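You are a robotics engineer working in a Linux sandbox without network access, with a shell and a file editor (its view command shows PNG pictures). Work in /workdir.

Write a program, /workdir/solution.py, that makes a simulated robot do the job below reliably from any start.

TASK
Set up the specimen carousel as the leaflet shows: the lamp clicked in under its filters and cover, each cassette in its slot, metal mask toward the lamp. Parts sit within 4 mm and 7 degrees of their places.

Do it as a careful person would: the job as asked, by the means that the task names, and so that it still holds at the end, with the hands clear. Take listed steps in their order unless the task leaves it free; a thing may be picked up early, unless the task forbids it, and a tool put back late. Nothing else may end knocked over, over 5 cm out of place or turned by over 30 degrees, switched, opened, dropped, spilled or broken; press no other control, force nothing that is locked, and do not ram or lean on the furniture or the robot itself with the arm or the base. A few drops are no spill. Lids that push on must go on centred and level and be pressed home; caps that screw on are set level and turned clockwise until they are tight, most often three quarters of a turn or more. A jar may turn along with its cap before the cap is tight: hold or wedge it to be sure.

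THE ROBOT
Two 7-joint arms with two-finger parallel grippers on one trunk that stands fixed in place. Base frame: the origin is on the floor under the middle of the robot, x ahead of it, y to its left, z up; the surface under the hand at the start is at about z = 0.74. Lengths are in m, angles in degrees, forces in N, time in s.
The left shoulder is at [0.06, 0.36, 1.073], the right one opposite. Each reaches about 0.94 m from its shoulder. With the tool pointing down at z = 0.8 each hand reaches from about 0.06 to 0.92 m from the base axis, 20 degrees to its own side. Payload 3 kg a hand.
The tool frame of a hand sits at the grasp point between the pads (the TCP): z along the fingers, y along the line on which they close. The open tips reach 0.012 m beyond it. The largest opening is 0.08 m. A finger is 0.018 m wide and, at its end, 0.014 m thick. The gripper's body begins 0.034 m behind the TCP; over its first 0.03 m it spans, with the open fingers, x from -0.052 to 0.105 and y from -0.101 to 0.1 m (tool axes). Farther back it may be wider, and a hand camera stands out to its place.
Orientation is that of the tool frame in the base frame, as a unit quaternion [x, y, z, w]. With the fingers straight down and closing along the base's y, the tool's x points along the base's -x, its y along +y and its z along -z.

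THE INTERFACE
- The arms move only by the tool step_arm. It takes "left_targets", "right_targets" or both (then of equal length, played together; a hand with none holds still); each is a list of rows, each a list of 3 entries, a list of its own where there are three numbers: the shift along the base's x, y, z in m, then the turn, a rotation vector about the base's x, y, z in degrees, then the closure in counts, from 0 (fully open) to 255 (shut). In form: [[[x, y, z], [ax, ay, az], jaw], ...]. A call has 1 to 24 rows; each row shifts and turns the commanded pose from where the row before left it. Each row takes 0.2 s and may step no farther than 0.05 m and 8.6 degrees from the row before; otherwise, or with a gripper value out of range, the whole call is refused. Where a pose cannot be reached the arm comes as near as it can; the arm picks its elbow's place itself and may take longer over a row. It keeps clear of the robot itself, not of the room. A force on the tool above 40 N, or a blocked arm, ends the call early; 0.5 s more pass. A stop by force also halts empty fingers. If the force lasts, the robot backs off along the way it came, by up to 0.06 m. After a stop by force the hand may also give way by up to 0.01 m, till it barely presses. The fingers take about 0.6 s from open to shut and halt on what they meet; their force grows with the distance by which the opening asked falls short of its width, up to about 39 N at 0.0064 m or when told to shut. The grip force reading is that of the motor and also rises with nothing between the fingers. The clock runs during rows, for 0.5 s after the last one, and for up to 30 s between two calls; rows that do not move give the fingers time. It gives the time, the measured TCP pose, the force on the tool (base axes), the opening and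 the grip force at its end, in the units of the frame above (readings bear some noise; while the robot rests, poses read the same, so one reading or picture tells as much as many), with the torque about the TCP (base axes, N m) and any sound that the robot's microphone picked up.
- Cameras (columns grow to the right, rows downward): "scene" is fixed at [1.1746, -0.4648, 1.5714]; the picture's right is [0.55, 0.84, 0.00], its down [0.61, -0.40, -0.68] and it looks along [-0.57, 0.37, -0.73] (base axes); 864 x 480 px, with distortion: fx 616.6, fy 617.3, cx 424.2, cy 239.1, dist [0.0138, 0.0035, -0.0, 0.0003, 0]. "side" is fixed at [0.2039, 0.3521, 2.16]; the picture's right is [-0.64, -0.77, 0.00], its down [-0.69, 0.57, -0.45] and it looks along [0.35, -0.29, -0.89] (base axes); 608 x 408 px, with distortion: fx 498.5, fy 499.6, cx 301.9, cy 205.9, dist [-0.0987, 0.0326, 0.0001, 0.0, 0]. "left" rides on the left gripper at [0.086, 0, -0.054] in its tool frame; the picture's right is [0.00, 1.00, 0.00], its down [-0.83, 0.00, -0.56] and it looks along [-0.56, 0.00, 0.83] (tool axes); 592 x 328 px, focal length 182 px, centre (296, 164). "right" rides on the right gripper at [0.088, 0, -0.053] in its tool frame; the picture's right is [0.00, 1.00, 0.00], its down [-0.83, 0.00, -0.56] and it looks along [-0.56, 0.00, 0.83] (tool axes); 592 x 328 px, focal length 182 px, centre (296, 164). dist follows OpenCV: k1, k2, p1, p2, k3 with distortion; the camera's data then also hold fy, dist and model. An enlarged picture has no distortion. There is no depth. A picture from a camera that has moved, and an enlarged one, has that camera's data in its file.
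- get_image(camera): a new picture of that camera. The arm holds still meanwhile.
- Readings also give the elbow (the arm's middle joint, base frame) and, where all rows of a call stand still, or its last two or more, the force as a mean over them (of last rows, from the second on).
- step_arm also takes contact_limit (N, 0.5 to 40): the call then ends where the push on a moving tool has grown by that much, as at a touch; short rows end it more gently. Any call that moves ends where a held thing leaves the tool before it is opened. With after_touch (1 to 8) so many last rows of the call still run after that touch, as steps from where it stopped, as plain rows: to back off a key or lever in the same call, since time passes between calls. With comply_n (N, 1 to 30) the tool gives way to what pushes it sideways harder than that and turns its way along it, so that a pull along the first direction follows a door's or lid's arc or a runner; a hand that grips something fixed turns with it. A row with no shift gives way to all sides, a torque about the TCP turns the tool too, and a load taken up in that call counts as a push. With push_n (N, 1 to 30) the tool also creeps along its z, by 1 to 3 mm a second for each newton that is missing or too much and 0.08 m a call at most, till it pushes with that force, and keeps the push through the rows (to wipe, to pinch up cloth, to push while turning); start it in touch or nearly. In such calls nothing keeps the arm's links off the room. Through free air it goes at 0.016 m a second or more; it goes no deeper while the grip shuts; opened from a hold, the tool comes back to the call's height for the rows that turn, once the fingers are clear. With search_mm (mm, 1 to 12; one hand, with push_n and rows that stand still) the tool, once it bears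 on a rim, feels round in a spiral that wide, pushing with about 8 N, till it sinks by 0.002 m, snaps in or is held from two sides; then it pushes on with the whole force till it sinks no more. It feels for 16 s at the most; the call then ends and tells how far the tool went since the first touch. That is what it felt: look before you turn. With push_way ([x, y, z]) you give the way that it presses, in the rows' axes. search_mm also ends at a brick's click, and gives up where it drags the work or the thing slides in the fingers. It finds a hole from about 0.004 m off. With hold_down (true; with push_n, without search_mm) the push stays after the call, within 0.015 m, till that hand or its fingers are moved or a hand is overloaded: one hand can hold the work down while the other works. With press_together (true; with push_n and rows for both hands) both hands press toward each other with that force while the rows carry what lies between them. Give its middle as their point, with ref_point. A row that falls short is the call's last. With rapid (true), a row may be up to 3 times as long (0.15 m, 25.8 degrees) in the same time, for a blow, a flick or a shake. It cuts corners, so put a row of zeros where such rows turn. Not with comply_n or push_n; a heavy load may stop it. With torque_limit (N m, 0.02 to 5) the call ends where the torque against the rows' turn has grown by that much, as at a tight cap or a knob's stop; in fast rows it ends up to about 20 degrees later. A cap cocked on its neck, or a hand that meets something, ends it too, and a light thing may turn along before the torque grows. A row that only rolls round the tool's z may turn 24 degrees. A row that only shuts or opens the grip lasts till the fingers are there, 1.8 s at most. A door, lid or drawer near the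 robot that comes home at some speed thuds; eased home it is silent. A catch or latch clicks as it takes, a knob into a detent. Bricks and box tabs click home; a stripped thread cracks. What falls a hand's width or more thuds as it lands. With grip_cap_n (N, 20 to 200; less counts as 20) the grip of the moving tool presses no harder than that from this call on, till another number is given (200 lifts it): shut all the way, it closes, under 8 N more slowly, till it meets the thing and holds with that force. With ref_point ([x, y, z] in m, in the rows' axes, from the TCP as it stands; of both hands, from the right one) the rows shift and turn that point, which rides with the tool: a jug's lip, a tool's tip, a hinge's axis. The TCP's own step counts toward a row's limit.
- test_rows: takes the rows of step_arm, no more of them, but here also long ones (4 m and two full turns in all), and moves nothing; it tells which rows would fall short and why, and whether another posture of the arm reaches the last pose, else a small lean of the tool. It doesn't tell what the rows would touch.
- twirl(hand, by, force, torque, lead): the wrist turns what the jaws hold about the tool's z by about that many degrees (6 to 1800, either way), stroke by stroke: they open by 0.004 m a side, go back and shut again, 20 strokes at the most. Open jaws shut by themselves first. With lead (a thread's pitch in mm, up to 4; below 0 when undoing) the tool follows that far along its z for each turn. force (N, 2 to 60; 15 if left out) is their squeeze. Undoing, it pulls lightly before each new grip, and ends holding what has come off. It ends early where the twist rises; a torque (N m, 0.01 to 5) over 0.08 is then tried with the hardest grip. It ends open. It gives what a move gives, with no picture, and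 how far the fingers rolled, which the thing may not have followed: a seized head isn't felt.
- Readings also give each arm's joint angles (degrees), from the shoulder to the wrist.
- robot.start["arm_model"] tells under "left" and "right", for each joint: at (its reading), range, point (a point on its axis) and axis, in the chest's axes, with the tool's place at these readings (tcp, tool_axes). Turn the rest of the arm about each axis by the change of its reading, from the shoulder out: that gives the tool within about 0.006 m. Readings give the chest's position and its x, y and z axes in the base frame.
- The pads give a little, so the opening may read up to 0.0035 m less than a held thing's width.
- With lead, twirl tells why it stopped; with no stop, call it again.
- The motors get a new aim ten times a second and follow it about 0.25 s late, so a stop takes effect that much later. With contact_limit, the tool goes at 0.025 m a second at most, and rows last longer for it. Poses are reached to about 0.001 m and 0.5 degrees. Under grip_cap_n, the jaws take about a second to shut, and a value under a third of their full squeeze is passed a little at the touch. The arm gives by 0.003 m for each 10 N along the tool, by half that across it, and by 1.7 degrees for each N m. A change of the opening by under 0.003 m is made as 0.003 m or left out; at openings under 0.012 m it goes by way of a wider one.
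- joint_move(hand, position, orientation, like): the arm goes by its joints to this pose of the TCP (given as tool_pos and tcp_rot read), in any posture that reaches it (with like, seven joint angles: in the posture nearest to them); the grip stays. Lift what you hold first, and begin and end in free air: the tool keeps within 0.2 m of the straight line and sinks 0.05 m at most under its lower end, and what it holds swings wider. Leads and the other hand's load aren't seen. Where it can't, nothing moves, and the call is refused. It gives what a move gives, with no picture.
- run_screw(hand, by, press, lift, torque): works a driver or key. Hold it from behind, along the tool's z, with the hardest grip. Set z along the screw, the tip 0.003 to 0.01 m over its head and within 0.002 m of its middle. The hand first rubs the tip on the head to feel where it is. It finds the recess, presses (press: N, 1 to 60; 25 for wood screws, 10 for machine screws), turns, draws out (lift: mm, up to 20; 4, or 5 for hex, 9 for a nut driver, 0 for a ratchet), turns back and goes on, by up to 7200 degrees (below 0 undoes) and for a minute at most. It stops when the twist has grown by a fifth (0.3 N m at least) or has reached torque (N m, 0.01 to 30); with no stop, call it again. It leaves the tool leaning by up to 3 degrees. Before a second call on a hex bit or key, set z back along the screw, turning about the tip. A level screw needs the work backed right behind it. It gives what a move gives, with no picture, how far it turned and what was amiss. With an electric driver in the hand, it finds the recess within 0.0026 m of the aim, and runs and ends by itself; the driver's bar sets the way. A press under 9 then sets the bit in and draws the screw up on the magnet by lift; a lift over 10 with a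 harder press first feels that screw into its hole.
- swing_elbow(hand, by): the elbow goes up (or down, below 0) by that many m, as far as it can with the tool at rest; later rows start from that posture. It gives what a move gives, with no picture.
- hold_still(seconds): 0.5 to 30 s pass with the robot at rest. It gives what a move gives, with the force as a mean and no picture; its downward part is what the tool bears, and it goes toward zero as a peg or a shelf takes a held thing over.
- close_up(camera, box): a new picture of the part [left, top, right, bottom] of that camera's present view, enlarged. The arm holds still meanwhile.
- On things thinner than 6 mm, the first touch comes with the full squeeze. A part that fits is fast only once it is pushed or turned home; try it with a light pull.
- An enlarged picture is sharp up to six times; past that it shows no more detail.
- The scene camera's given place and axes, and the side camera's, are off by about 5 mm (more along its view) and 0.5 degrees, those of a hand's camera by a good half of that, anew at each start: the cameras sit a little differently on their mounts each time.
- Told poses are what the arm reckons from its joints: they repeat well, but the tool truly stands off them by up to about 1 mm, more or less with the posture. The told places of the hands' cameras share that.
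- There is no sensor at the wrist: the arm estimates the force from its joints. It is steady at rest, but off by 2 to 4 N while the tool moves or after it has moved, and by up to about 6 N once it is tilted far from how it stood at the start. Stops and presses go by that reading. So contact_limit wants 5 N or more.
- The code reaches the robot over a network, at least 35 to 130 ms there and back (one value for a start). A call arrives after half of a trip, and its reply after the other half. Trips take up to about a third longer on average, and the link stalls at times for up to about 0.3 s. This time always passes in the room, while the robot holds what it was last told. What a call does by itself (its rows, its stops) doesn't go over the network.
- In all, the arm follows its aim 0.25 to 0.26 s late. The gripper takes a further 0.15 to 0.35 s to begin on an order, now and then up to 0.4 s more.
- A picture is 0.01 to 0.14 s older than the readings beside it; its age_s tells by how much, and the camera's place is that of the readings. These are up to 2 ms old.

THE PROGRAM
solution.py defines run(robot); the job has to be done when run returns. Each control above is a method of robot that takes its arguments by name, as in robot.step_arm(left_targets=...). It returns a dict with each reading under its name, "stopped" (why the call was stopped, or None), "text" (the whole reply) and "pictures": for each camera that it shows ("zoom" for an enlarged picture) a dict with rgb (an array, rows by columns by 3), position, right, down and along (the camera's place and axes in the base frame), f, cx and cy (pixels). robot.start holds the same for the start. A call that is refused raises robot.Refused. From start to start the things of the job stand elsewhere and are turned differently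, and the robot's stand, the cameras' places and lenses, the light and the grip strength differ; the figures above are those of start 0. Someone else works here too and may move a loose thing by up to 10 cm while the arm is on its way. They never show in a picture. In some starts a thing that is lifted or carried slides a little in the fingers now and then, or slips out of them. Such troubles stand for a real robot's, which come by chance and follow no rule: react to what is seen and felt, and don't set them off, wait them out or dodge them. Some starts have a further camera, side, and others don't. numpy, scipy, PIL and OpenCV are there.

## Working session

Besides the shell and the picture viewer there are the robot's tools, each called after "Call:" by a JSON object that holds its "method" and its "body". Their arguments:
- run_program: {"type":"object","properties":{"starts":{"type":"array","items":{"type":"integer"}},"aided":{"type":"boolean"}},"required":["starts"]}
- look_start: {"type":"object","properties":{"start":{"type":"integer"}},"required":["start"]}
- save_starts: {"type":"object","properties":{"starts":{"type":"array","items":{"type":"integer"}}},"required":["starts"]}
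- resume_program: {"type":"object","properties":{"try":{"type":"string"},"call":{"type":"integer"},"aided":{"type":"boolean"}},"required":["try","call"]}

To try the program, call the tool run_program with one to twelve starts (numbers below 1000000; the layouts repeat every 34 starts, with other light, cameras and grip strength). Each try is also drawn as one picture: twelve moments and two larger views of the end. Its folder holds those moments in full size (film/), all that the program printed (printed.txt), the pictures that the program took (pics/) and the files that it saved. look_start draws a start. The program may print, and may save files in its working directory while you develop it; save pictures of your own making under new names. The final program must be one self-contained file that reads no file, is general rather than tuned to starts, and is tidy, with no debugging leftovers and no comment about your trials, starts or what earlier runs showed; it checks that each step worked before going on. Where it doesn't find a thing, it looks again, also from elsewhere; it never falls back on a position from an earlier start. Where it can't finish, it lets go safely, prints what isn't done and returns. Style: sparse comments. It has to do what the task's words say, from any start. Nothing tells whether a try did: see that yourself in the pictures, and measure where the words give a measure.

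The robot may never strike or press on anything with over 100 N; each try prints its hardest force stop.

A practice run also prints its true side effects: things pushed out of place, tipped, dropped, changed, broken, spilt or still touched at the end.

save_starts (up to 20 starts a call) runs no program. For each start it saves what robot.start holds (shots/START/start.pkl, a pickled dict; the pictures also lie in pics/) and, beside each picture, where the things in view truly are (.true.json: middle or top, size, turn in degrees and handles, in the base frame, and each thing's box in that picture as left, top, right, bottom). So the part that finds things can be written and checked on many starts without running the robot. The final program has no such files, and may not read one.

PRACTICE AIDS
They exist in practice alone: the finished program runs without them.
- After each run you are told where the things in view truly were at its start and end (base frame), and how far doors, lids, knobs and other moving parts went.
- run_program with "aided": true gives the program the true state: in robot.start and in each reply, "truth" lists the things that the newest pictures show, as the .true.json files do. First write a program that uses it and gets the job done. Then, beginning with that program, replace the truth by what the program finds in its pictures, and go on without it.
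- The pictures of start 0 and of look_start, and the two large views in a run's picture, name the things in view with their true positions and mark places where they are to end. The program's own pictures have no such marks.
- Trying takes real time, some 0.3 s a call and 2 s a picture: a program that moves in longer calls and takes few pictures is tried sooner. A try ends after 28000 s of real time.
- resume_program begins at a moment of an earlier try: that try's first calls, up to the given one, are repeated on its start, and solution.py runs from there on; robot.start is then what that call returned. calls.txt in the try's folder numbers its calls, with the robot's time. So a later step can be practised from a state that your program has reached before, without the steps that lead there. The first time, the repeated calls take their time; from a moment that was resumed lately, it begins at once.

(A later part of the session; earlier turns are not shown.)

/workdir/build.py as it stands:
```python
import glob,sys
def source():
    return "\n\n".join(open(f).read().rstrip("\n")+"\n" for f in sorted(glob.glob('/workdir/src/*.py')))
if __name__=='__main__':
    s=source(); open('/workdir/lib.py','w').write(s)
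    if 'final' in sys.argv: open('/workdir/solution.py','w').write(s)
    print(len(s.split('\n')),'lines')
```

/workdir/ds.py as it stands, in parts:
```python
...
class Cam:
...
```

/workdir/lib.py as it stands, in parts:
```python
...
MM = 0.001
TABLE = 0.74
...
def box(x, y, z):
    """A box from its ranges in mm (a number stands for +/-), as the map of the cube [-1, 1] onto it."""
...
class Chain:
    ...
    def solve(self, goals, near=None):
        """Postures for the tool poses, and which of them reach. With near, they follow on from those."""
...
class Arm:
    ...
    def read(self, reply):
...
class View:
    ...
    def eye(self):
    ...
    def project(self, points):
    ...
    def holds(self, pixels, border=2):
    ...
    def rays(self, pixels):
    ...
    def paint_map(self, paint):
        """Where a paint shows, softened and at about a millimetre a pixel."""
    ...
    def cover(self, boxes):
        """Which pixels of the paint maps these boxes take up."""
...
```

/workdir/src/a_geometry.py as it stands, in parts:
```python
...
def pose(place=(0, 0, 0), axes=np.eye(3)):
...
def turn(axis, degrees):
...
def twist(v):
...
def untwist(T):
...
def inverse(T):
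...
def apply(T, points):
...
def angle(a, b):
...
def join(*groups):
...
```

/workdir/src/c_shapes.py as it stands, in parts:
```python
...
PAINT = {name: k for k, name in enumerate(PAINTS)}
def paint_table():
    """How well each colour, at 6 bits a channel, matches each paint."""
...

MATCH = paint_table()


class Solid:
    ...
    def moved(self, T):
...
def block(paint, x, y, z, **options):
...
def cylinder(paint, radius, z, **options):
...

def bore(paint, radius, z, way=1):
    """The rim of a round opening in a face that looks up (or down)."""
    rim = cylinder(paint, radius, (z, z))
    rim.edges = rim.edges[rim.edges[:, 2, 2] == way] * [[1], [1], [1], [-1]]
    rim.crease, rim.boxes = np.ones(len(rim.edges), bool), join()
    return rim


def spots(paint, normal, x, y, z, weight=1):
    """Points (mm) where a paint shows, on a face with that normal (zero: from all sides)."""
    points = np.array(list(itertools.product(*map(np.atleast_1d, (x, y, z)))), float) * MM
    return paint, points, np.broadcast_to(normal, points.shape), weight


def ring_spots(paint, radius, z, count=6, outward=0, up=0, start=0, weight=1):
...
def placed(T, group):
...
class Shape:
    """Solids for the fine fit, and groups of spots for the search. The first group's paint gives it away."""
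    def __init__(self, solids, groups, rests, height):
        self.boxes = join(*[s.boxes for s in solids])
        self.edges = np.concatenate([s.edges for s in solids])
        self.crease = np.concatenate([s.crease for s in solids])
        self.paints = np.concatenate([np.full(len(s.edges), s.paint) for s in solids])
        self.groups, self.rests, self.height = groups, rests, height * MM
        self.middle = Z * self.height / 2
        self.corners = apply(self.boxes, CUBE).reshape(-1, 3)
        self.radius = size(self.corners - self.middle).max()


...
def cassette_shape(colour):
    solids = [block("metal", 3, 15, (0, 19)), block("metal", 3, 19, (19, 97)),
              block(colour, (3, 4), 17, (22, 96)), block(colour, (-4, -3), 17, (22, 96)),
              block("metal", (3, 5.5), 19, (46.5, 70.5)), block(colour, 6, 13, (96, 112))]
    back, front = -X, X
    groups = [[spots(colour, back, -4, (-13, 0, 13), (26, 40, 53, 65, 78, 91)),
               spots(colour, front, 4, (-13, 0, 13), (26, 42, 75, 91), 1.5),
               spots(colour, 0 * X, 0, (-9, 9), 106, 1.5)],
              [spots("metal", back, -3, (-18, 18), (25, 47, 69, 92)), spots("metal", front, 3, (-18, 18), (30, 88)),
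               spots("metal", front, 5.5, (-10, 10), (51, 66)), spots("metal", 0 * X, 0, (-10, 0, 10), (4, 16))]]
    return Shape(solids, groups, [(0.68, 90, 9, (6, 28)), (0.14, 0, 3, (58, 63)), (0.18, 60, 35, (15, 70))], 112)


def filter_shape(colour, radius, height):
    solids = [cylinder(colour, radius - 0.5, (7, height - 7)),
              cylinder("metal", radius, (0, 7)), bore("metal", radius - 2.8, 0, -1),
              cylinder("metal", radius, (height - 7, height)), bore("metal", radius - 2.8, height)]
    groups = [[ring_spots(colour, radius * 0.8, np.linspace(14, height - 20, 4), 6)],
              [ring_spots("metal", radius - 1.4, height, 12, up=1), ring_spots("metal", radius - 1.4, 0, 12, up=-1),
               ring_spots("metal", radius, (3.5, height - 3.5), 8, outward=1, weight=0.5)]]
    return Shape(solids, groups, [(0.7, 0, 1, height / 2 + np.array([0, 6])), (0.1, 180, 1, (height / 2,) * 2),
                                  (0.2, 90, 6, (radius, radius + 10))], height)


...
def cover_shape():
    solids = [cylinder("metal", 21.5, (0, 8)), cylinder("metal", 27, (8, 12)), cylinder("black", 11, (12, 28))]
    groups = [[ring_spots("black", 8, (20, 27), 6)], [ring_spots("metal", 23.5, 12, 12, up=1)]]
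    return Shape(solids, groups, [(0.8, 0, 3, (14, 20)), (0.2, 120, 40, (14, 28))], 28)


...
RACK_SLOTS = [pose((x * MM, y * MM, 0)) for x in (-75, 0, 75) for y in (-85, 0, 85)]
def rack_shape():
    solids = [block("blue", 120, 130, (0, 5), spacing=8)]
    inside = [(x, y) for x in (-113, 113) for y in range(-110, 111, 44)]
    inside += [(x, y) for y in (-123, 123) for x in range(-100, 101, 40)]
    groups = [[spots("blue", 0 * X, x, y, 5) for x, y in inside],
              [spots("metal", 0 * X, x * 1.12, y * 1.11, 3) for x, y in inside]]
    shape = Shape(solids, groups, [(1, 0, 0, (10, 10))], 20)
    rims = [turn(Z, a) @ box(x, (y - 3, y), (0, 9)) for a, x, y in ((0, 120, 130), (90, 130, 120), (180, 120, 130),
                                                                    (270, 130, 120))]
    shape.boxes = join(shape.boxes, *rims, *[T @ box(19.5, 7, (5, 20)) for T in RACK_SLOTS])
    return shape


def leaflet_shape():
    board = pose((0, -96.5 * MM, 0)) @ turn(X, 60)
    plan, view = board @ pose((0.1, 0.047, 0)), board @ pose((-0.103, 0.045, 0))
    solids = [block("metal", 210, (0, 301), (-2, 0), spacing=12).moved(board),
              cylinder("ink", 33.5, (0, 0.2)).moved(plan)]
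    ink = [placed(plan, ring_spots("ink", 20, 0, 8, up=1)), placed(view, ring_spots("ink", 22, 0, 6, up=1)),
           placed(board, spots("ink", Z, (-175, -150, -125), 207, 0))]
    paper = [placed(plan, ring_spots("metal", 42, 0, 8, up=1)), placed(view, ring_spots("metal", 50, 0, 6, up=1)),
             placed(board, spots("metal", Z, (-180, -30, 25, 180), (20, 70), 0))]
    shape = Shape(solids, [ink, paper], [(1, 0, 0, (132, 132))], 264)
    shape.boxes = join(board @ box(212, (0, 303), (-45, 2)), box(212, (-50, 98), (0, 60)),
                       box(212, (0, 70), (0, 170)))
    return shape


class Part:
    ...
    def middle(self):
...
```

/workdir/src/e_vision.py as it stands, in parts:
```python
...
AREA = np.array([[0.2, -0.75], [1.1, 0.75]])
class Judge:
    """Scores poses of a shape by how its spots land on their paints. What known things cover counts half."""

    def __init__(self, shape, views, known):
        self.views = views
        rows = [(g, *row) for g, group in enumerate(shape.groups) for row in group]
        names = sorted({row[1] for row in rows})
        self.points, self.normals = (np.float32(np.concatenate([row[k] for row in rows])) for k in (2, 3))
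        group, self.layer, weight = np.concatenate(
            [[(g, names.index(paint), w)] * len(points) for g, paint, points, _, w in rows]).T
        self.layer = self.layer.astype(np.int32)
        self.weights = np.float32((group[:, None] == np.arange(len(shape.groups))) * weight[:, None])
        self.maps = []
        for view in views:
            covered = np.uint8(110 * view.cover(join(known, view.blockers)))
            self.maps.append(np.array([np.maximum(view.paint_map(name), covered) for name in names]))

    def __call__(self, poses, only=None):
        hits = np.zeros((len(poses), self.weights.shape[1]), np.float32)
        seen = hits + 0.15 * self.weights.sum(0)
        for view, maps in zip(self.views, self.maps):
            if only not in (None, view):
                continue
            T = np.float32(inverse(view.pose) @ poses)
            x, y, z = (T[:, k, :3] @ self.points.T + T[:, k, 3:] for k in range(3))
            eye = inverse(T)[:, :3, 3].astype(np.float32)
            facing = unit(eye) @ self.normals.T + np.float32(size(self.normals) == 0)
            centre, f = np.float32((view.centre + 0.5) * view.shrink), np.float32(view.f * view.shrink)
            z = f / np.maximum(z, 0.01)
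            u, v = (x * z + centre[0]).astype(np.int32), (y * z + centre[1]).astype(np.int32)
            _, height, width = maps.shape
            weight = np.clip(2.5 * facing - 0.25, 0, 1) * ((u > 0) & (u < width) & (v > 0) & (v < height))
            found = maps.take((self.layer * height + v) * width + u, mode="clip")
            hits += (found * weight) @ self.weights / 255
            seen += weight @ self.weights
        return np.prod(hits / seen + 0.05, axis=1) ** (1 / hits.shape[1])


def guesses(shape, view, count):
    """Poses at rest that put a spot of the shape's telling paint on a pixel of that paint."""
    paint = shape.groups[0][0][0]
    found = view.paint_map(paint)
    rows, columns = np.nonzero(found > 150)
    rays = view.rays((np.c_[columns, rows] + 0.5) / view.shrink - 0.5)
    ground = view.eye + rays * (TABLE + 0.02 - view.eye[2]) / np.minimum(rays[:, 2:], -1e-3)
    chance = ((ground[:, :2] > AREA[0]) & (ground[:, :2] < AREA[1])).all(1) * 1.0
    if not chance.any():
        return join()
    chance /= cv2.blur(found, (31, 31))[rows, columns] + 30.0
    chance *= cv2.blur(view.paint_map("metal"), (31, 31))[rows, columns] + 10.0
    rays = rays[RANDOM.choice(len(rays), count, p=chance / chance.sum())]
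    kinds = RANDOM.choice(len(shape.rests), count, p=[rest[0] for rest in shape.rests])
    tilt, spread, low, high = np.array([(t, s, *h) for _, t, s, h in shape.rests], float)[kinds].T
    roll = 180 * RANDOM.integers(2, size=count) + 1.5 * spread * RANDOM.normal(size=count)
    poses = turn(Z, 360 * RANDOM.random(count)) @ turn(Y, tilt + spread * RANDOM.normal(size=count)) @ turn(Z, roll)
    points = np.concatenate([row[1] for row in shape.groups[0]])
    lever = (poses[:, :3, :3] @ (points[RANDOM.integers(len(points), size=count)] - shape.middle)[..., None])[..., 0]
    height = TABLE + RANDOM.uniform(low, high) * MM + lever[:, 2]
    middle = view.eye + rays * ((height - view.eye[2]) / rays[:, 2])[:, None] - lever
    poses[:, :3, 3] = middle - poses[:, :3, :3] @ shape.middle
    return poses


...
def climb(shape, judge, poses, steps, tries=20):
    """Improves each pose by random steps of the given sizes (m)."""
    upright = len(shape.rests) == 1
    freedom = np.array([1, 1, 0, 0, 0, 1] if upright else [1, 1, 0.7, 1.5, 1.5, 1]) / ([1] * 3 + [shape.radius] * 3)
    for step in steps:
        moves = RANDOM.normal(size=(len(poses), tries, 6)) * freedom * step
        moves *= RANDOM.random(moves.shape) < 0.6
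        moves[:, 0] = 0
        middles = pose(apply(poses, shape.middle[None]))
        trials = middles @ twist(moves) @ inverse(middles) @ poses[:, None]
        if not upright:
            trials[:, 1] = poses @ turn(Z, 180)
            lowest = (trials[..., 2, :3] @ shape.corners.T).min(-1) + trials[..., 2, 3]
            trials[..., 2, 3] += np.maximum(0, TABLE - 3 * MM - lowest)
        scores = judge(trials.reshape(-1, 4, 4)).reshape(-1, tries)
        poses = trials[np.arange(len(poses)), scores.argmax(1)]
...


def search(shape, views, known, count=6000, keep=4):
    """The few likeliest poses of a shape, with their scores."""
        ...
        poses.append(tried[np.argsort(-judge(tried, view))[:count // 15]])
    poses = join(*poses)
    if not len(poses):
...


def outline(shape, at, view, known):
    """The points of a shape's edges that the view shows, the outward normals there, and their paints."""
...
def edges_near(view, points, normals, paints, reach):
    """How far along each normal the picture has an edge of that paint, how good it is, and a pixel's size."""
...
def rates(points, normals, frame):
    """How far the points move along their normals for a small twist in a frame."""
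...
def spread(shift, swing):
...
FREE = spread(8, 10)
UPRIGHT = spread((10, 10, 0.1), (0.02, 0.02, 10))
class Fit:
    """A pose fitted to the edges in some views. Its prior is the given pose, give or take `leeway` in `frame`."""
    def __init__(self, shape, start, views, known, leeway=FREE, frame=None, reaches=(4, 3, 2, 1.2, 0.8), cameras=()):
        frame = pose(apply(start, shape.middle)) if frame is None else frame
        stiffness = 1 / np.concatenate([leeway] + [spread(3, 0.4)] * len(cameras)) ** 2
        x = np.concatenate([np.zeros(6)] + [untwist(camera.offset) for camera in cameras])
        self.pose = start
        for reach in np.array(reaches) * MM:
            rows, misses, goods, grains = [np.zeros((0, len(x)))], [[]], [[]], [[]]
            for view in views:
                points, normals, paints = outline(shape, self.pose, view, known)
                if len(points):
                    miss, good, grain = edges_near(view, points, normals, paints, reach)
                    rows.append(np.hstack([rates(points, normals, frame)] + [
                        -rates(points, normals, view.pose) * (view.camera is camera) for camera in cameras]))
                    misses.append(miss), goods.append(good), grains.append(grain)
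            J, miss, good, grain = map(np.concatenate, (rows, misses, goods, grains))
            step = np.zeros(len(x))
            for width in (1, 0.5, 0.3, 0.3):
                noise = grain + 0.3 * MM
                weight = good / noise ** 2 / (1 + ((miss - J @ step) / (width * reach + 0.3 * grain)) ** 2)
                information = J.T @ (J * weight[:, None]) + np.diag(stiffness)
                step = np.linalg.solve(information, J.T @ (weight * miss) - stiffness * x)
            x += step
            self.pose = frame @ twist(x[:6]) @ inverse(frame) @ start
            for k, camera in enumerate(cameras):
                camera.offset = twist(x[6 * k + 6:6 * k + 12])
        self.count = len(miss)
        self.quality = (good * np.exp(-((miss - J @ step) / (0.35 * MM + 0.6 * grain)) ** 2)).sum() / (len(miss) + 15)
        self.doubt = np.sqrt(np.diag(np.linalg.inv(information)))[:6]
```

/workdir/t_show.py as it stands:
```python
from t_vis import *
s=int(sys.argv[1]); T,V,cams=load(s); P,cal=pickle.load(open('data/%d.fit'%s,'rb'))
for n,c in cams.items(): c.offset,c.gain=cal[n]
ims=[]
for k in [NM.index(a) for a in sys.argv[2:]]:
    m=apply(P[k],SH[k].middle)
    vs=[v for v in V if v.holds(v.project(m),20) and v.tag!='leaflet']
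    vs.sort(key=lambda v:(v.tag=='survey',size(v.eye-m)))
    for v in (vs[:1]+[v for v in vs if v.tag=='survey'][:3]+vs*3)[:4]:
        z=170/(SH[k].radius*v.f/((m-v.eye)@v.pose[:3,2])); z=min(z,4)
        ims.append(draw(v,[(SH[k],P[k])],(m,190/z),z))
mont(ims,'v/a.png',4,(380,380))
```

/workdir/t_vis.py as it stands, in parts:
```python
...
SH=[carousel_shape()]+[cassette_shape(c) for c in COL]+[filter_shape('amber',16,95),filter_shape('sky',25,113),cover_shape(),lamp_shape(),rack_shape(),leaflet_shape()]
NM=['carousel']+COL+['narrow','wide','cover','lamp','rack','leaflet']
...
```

View /workdir/v/a.png

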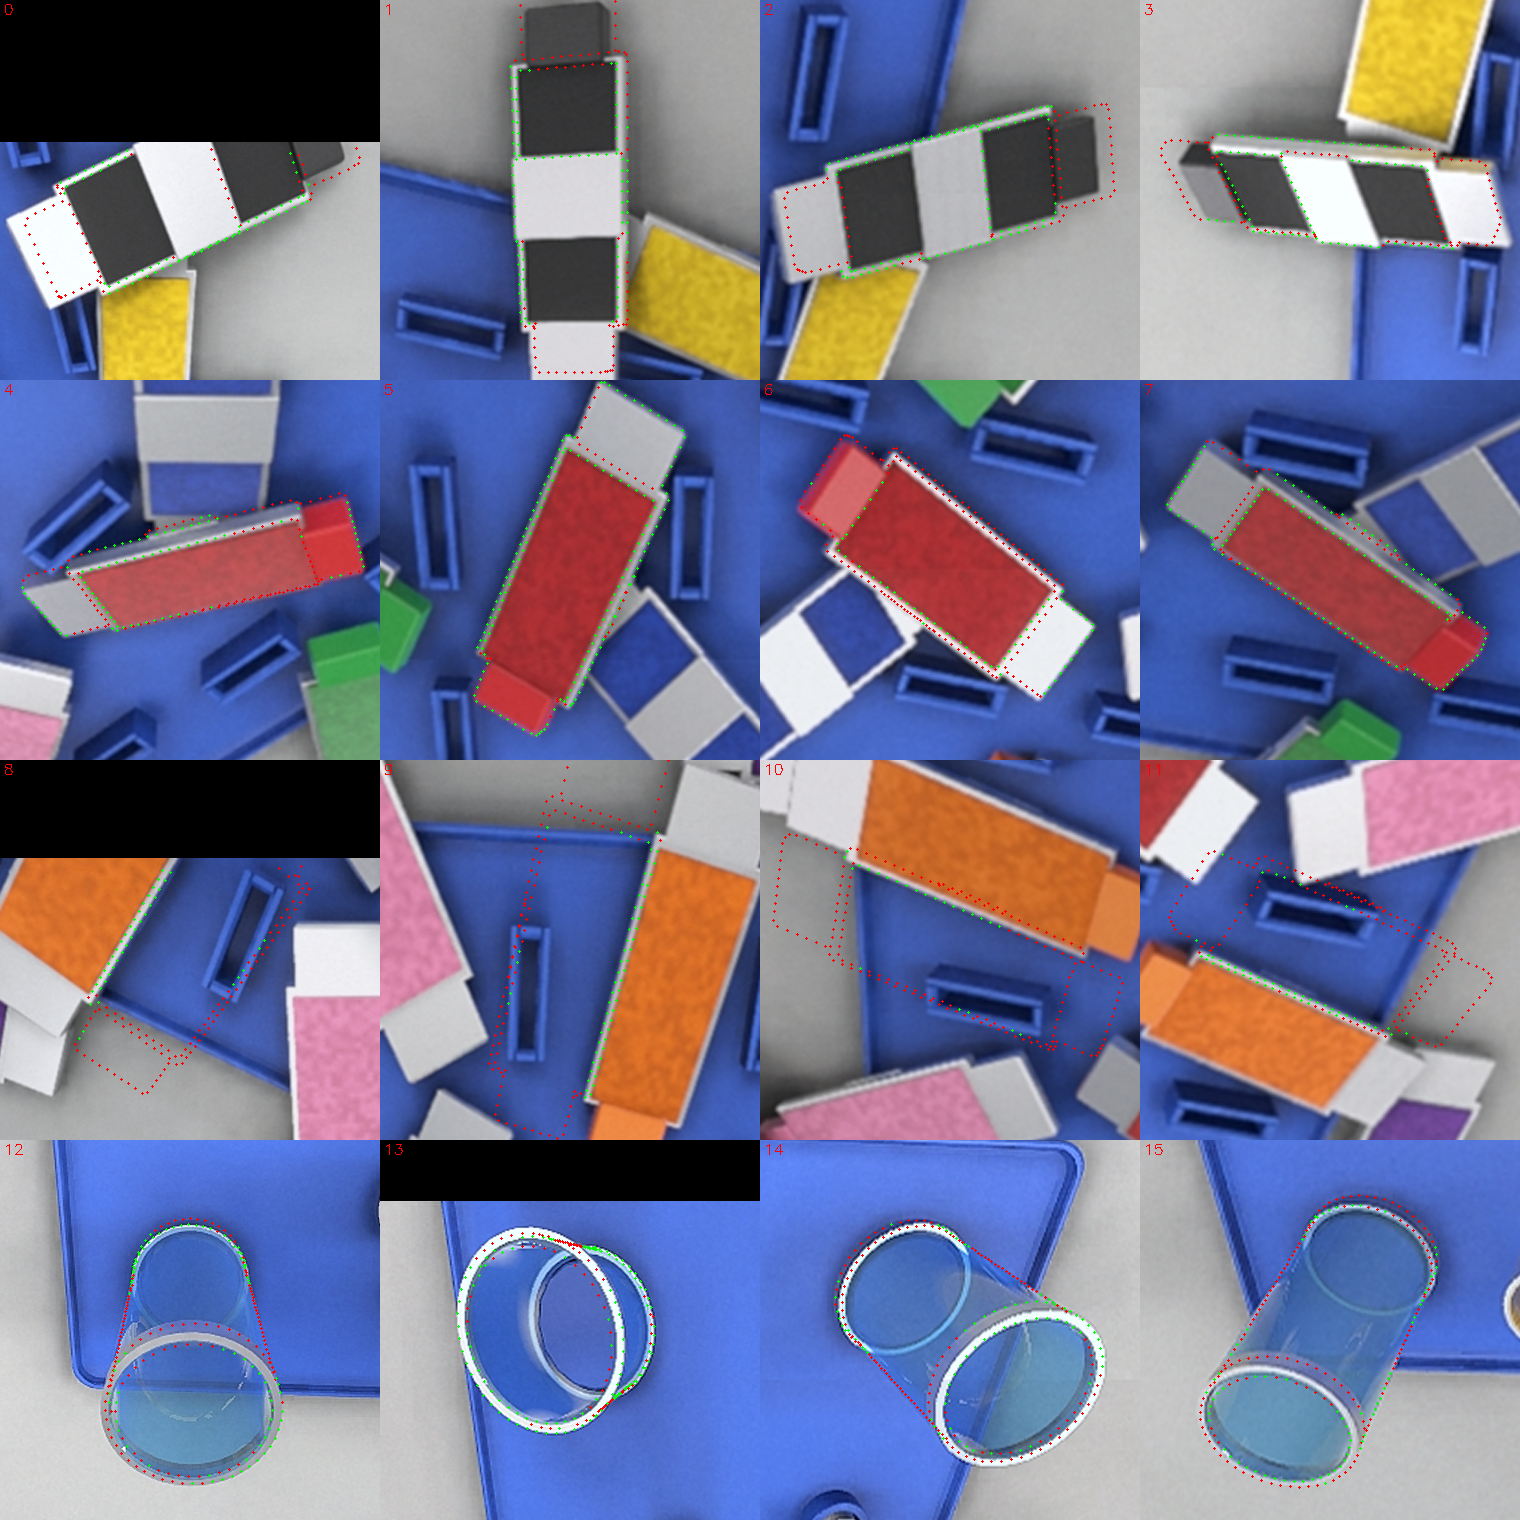

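```bash
cd /workdir; python3 - <<'EOF'
import re
def sub(p,a,b):
    s=open(p).read(); assert a in s,(p,a[:50]); open(p,'w').write(s.replace(a,b))
def between(p,a,b,new):
    s=open(p).read(); i=s.index(a); j=s.index(b,i) if b else len(s); open(p,'w').write(s[:i]+new+s[j:])
open('/workdir/ed.py','w').write('''def sub(p,a,b):
    p='/workdir/src/'+p; s=open(p).read(); assert s.count(a)>=1,(p,a[:60]); open(p,'w').write(s.replace(a,b))
def between(p,a,b,new):
    p='/workdir/src/'+p; s=open(p).read(); i=s.index(a); j=s.index(b,i) if b else len(s); open(p,'w').write(s[:i]+new+s[j:])
''')
from ed import *
C='c_shapes.py'; E='e_vision.py'
sub(C,'MATCH = paint_table()\n','''MATCH = paint_table()
ALIKE = MATCH @ MATCH.T > 0.1 * np.minimum.outer(MATCH.sum(1), MATCH.sum(1))
''')
between(C,'def bore(','def spots(','''def rim(paint, radius, z, up=1, outward=1):
    """The outer (or inner) edge of a round face that looks up (or down)."""
    face = cylinder(paint, radius, (z, z))
    face.edges = face.edges[face.edges[:, 2, 2] == up] * [[1], [1], [1], [outward]]
    face.crease, face.boxes = np.ones(len(face.edges), bool), join()
    return face


''')
sub(C,'''        self.groups, self.rests''','''        self.painted = [(s.paint, s.boxes) for s in solids if len(s.boxes)]
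        self.groups, self.rests''')
between(C,'    groups = [[spots(colour, back','    return Shape(solids, groups, [(0.68','''    groups = [[spots(colour, back, -4, (-13, 13), (26, 42, 58, 75, 91)),
               spots(colour, front, 4, (-13, 13), (26, 42, 75, 91), 1.3)],
              [spots(colour, 0 * X, 0, (-9, 9), (100, 109))],
              [spots("metal", 0 * X, 0, (-11, 11), (3, 17)), spots("metal", front, 5.5, (-10, 10), (50, 67))]]
    groups += [[spots("metal", back, -3, y, (25, 47, 69, 92)), spots("metal", front, 3, y, (26, 42, 75, 92))]
               for y in (-18, 18)]
''')
between(C,'    solids = [cylinder(colour, radius - 0.5','    return Shape(solids, groups, [(0.7, 0, 1, height','''    solids = [cylinder(colour, radius - 0.8, (7, height - 7)),
              cylinder("metal", radius, (0, 7)), cylinder("metal", radius, (height - 7, height))]
    solids += [rim("metal", r, z, up, outward) for r, outward in ((radius, 1), (radius - 2.6, -1))
               for z, up in ((0, -1), (height, 1))]
    groups = [[ring_spots(colour, radius * 0.7, np.linspace(22, height - 22, 3), 6)],
              [ring_spots("metal", radius - 1.3, height, 12, up=1), ring_spots("metal", radius - 1.3, 0, 12, up=-1),
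               ring_spots("metal", radius, (3.5, height - 3.5), 8, outward=1, weight=0.5)],
              [ring_spots(colour, radius - 7, height, 6, up=1), ring_spots(colour, radius - 7, 0, 6, up=-1),
               ring_spots(colour, radius, (12, height - 12), 8, outward=1, weight=0.5)]]
''')
between(C,'    groups = [[ring_spots("black", 8','    return Shape(solids, groups, [(0.8','''    groups = [[ring_spots("black", 8, (20, 27), 6)]]
    groups += [[ring_spots("metal", 23.5, 12, 2, up=1, start=a), ring_spots("metal", 18, 12, 2, up=1, start=a + 30)]
               for a in (0, 60, 120)]
''')
between(C,'    solids = [block("blue", 120','    shape = Shape(solids, groups, [(1, 0, 0, (10','''    solids = [block("blue", 120, 130, (0, 8), spacing=6)]
    solids += [block("blue", 19, 6.5, (19, 20)).moved(T) for T in RACK_SLOTS]
    sides = [[(x, y) for y in range(-110, 111, 44)] for x in (-114, 114)]
    sides += [[(x, y) for x in range(-100, 101, 40)] for y in (-124, 124)]
    groups = [[spots("blue", 0 * X, x, y, 5) for side in sides for x, y in side]]
    groups += [[spots("metal", 0 * X, x * 1.11, y * 1.1, 3) for x, y in side] for side in sides]
''')
sub(C,'shape.boxes = join(shape.boxes, *rims,','shape.boxes = join(box(120, 130, (0, 5)), *rims,')
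between(C,'    ink = [placed(plan','    shape.boxes = join(board','''    groups = [[placed(plan, ring_spots("ink", 20, 0, 8, up=1))], [placed(view, ring_spots("ink", 22, 0, 8, up=1))],
              [placed(plan, ring_spots("white", 42, 0, 10, up=1))], [placed(view, ring_spots("white", 50, 0, 8, up=1))],
              [placed(board, spots("white", Z, (-185, -30, 25, 185), (20, 70), 0))],
              [placed(plan, ring_spots("metal", 8, 0, 4, up=1))]]
    shape = Shape(solids, groups, [(1, 0, 0, (132, 132))], 264)
''')
sub(E,'"""Scores poses of a shape by how its spots land on their paints. What known things cover counts half."""','''"""Scores poses of a shape by how its spots land on their paints. Where they may be covered, they count half."""''')
between(E,'        for view in views:\n            covered','    def __call__','''        for view in views:
            covered = np.uint8(110 * view.cover(join(view.blockers, *[part.boxes for part in known])))
            if "teal" not in names:
                covered = np.maximum(covered, np.uint8(0.43 * view.paint_map("teal")))
            maps = np.array([np.maximum(view.paint_map(name), covered) for name in names])
            for layer, name in zip(maps, names):
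                if name != "metal":
                    taken = view.cover(join(*[part.pose @ boxes for part in known for paint, boxes in part.shape.painted
                                              if ALIKE[paint, PAINT[name]]]))
                    layer[taken] = np.minimum(layer[taken], 80)
            self.maps.append(maps)

''')
sub(E,'def guesses(shape, view, count):','def guesses(shape, view, found, area, count):')
sub(E,'''    paint = shape.groups[0][0][0]
    found = view.paint_map(paint)
''','')
sub(E,'''    ground = view.eye + rays * (TABLE + 0.02 - view.eye[2]) / np.minimum(rays[:, 2:], -1e-3)
    chance = ((ground[:, :2] > AREA[0]) & (ground[:, :2] < AREA[1])).all(1) * 1.0
''','''    ground = view.eye + rays * (TABLE + 0.03 - view.eye[2]) / np.minimum(rays[:, 2:], -1e-3)
    chance = ((ground[:, :2] > area[0]) & (ground[:, :2] < area[1])).all(1) * 1.0
''')
sub(E,'''        self.points, self.normals =''','''        self.telling = names.index(rows[0][1])
        self.points, self.normals =''')
sub(E,'''            trials[:, 1] = poses @ turn(Z, 180)
''','''            flips = pose(shape.middle) @ turn(np.eye(3), np.full(3, 180)) @ pose(-shape.middle)
            trials[:, 1:4] = poses[:, None] @ flips
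''')
between(E,'def search(','    poses = join(*poses)','''def search(shape, views, known, area=AREA, count=8000, keep=4):
    """The few likeliest poses of a shape, with their scores."""
    judge = Judge(shape, views, known)
    poses = [join()]
    for view, maps in zip(views, judge.maps):
        tried = guesses(shape, view, maps[judge.telling], area, count)
        poses.append(tried[np.argsort(-judge(tried, view))[:count // 15]])
''')
between(E,'        frame = pose(apply(start',None,'''        frame = pose(apply(start, shape.middle)) if frame is None else frame
        views = [view for view in views if view.holds(view.project(apply(start, shape.corners))).any()]
        slip = np.full(3 * len(views), (0.6 if len(views) > 1 else 0.01) * MM)
        stiffness = 1 / np.concatenate([leeway, slip] + [spread(3, 0.4)] * len(cameras)) ** 2
        x = np.concatenate([np.zeros(6), 0 * slip] + [untwist(camera.offset) for camera in cameras])
        self.pose = start
        for reach in np.array(reaches) * MM:
            rows, misses, goods, grains = [np.zeros((0, len(x)))], [[]], [[]], [[]]
            for k, view in enumerate(views):
                points, normals, paints = outline(shape, self.pose, view, known)
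                if len(points):
                    miss, good, grain = edges_near(view, points + x[6 + 3 * k:9 + 3 * k], normals, paints, reach)
                    rows.append(np.hstack([rates(points, normals, frame)] + [normals * (v is view) for v in views] + [
                        -rates(points, normals, view.pose) * (view.camera is camera) for camera in cameras]))
                    misses.append(miss), goods.append(good), grains.append(grain)
            J, miss, good, grain = map(np.concatenate, (rows, misses, goods, grains))
            step = np.zeros(len(x))
            for width in (1, 0.5, 0.3, 0.3):
                noise = grain + 0.3 * MM
                weight = good / noise ** 2 / (1 + ((miss - J @ step) / (width * reach + 0.3 * grain)) ** 2)
                information = J.T @ (J * weight[:, None]) + np.diag(stiffness)
                step = np.linalg.solve(information, J.T @ (weight * miss) - stiffness * x)
            x += step
            self.pose = frame @ twist(x[:6]) @ inverse(frame) @ start
            for camera, offset in zip(cameras, x[6 + len(slip):].reshape(-1, 6)):
                camera.offset = twist(offset)
        self.count = len(miss)
        self.quality = (good * np.exp(-((miss - J @ step) / (0.35 * MM + 0.6 * grain)) ** 2)).sum() / (len(miss) + 15)
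        self.doubt = np.sqrt(np.diag(np.linalg.inv(information)))[:6]
''')
s=open('t_vis.py').read()
i=s.index("    P={}\n")
s=s[:i]+'''    P={}; parts=[Part(n,sh) for n,sh in zip(NM,SH)]
    for rnd in (0,1):
      for k in [0,15,2,3,5,8,6,4,9,1,13,10,11,12,7,14]:
        sh=SH[k]
        if parts[k].sure: continue
        known=[p for p in parts if p.sure and p.name!='rack']; kb=join(*[p.boxes for p in known])
        area=AREA
        if k==14: m=np.median([p.middle[:2] for p in parts[1:10] if p.sure],0); area=np.array([m-0.2,m+0.2])
        t=time.time(); ps,sc=search(sh,S,known,area); t1=time.time()-t
        if k==0:
            f=Fit(sh,ps[0],S+[v for v in V if v.tag=='carousel'],join(),UPRIGHT,reaches=(7,5,4,3,2,1.2,0.8),cameras=list(cams.values()))
            print([np.r_[untwist(c.offset)[:3]*1e3,np.degrees(untwist(c.offset)[3:])] for c in cams.values()],f.quality)
        fs=[Fit(sh,p,S,kb,UPRIGHT if len(sh.rests)==1 else FREE) for p in ps]
        tr=np.array(T[k]['centre']) if k<14 else np.zeros(3)
        b=int(np.argmax([f.quality*x for f,x in zip(fs,sc)])); P[k]=parts[k].pose=fs[b].pose
        parts[k].sure=fs[b].quality*sc[b]>0.27 or (k in(12,15) and fs[b].quality>0.2)
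        print('%-8s'%NM[k],sc,np.array([f.quality for f in fs]),b,((apply(P[k],sh.middle)-tr)*1e3).round(1),'tilt %.0f/%s'%(angle(P[k][:3,2],Z),T[k].get('tilt') if k<14 else ''),'%.1f %.1f'%(t1,time.time()-t-t1),'' if parts[k].sure else '??')
    pickle.dump((P,{n:(c.offset,c.gain) for n,c in cams.items()}),open('data/%d.fit'%s,'wb'))
'''
open('t_vis.py','w').write(s)
EOF
python3 build.py; python3 t_vis.py 2 9
```

```text
930 lines
start 2 [array([0.98, 1.  , 1.02]), array([0.94, 1.  , 1.06])]
[array([-1.09,  0.83,  2.71,  0.11,  0.1 ,  0.02]), array([-0.72, -0.03, -0.23,  0.06, -0.2 ,  0.16])] 0.6618087455354971
carousel [0.93 0.66 0.65 0.56] [0.67 0.06 0.05 0.03] 0 [-0.2 -1.3 -0. ] tilt 0/0 0.5 1.0 
leaflet  [0.94 0.8  0.75 0.74] [0. 0. 0. 0.] 0 [ 364.3 -428.9  872. ] tilt 0/ 0.4 0.1 ??
red      [0.94 0.8  0.8  0.78] [0.56 0.07 0.09 0.07] 0 [0.8 1.7 0.1] tilt 87/86 0.3 0.3 
green    [0.98 0.9  0.89 0.87] [0.48 0.22 0.24 0.16] 0 [ 0.8  0.3 -0.6] tilt 80/80 0.4 0.3 
purple   [0.98 0.96 0.93 0.89] [0.49 0.34 0.3  0.18] 0 [ 0.   1.5 -0.9] tilt 90/89 0.3 0.2 
pink     [0.9  0.88 0.85 0.84] [0.52 0.37 0.29 0.3 ] 0 [ 0.3  0.7 -0.7] tilt 95/94 0.4 0.4 
orange   [0.96 0.89 0.88 0.86] [0.56 0.32 0.22 0.19] 0 [ 0.2  1.5 -0.6] tilt 92/92 0.4 0.4 
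yellow   [0.78 0.75 0.75 0.75] [0.22 0.03 0.05 0.  ] 0 [ -9.8 -24.9  -1.8] tilt 89/88 0.4 0.4 ??
teal     [0.96 0.87 0.85 0.79] [0.38 0.22 0.2  0.05] 0 [ 0.4  0.9 -0.6] tilt 90/90 0.4 0.3 
black    [0.96 0.91 0.8  0.79] [0.46 0.26 0.1  0.09] 0 [-0.5  0.9  0.1] tilt 102/101 0.4 0.3 
lamp     [0.9  0.9  0.79 0.79] [0.36 0.36 0.09 0.07] 1 [-0.7  0.8 -1.7] tilt 0/0 0.3 0.2 
narrow   [0.76 0.76 0.76 0.69] [0.35 0.34 0.35 0.12] 0 [-1.   0.5  1.3] tilt 1/0 0.5 0.2 ??
wide     [0.67 0.67 0.56 0.55] [0.33 0.33 0.05 0.04] 0 [-1.6  1.1  1.1] tilt 1/0 0.6 0.3 ??
cover    [0.95 0.95 0.95 0.9 ] [0.55 0.55 0.54 0.13] 1 [-0.9  0.   0. ] tilt 4/0 0.2 0.1 
blue     [0.82 0.81 0.81 0.81] [0.05 0.07 0.09 0.07] 2 [ -70.9 -178.6  -20. ] tilt 85/72 0.4 0.3 ??
rack     [0.78 0.75 0.75 0.75] [0.36 0.04 0.02 0.02] 0 [615.2 161.3 750.1] tilt 0/ 0.5 0.7 
leaflet  [0.94 0.83 0.8  0.75] [0. 0. 0. 0.] 0 [ 365.  -426.9  872. ] tilt 0/ 0.4 0.1 ??
yellow   [0.83 0.79 0.78 0.78] [0.33 0.06 0.12 0.14] 0 [-10.  -25.2  -2. ] tilt 88/88 0.3 0.2 
narrow   [0.76 0.76 0.73 0.64] [0.35 0.35 0.17 0.05] 0 [-1.1  0.5  1.3] tilt 1/0 0.4 0.2 ??
wide     [0.68 0.67 0.67 0.65] [0.32 0.32 0.33 0.29] 2 [-1.2  0.9  1.2] tilt 1/0 0.4 0.2 ??
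blue     [0.83 0.82 0.81 0.81] [0.04 0.05 0.13 0.06] 2 [-118.  -471.9  -18.8] tilt 89/72 0.4 0.2 ??
start 9 [array([0.97, 1.  , 1.04]), array([1.  , 0.99, 1.  ])]
[array([-1.35,  1.23, -2.27, -0.  , -0.05,  0.06]), array([-2.19,  0.58,  1.  ,  0.16,  0.3 , -0.23])] 0.597151227013025
carousel [0.93 0.63 0.62 0.61] [0.59 0.04 0.03 0.03] 0 [ 1.9 -0.6 -0. ] tilt 0/0 0.7 1.6 
leaflet  [0.92 0.8  0.75 0.75] [0. 0. 0. 0.] 0 [888.3 256.  872. ] tilt 0/ 0.6 0.2 ??
red      [0.85 0.85 0.84 0.84] [0.15 0.16 0.13 0.23] 3 [22.3 30.7  3. ] tilt 96/84 0.4 0.4 ??
green    [0.96 0.68 0.68 0.68] [0.55 0.06 0.09 0.09] 0 [ 1.4 -0.3  0.5] tilt 96/95 0.4 0.4 
purple   [0.75 0.7  0.68 0.68] [0.29 0.07 0.09 0.05] 0 [ 0.8 -0.6 -0.4] tilt 0/0 0.4 0.2 ??
pink     [0.97 0.95 0.94 0.89] [0.44 0.28 0.24 0.14] 0 [ 1.2 -1.6  1.1] tilt 96/94 0.3 0.2 
orange   [0.96 0.8  0.72 0.72] [0.55 0.32 0.24 0.22] 0 [ 0.8 -1.5 -0.6] tilt 91/89 0.3 0.2 
yellow   [0.96 0.94 0.9  0.88] [0.5  0.33 0.25 0.16] 0 [ 0.3 -0.6 -0.5] tilt 98/97 0.3 0.2 
teal     [0.95 0.91 0.9  0.89] [0.38 0.23 0.21 0.26] 0 [ 1.1 -0.8 -1.3] tilt 91/89 0.2 0.2 
black    [0.95 0.88 0.86 0.83] [0.32 0.15 0.16 0.07] 0 [-21.5   4.8  -1.8] tilt 87/92 0.3 0.2 
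lamp     [0.7  0.7  0.69 0.65] [0.32 0.32 0.11 0.18] 1 [ 0.7 -0.8 -0.8] tilt 0/0 0.3 0.1 ??
narrow   [0.76 0.76 0.75 0.63] [0.28 0.28 0.28 0.07] 1 [ 0.5 -0.1  1.7] tilt 1/0 0.4 0.3 ??
wide     [0.65 0.65 0.65 0.65] [0.02 0.03 0.02 0.03] 1 [ 561.5 -365.4  -31.1] tilt 78/0 0.4 0.1 ??
cover    [0.99 0.99 0.9  0.9 ] [0.55 0.55 0.11 0.21] 0 [ 1.2 -0.6  0.6] tilt 3/0 0.2 0.1 
blue     [0.82 0.81 0.8  0.8 ] [0.14 0.08 0.04 0.05] 0 [ 48.7 557.2 -13.8] tilt 89/83 0.3 0.3 ??
rack     [0.83 0.83 0.76 0.75] [0.36 0.36 0.04 0.05] 1 [ 635.8 -311.   750. ] tilt 0/ 0.3 0.6 
leaflet  [0.92 0.81 0.81 0.75] [0. 0. 0. 0.] 0 [888.4 254.9 872. ] tilt 0/ 0.3 0.1 ??
red      [0.86 0.85 0.85 0.84] [0.24 0.15 0.16 0.15] 0 [22.3 30.6  2.9] tilt 95/84 0.2 0.3 ??
purple   [0.75 0.7  0.69 0.69] [0.29 0.05 0.05 0.04] 0 [ 0.8 -0.6 -0.4] tilt 0/0 0.2 0.2 ??
lamp     [0.7  0.65 0.65 0.65] [0.32 0.15 0.11 0.14] 0 [ 0.7 -0.8 -0.8] tilt 0/0 0.2 0.1 ??
narrow   [0.76 0.75 0.75 0.63] [0.28 0.28 0.28 0.05] 0 [ 0.5 -0.1  1.6] tilt 1/0 0.3 0.2 ??
wide     [0.65 0.65 0.65 0.65] [0.03 0.02 0.03 0.02] 2 [ 571.  -355.5  -28. ] tilt 82/0 0.3 0.1 ??
blue     [0.97 0.82 0.81 0.81] [0.56 0.12 0.06 0.08] 0 [ 1.9 -1.7  0.5] tilt 85/83 0.3 0.3 
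```

```bash
cd /workdir; python3 t_show.py 2 yellow; cp v/a.png v/b.png; python3 t_show.py 9 red black narrow; python3 -c "
import cv2,numpy as np
cv2.imwrite('v/a.png',np.vstack([cv2.imread('v/b.png'),cv2.imread('v/a.png')]))"
```

```text
(no output)
```

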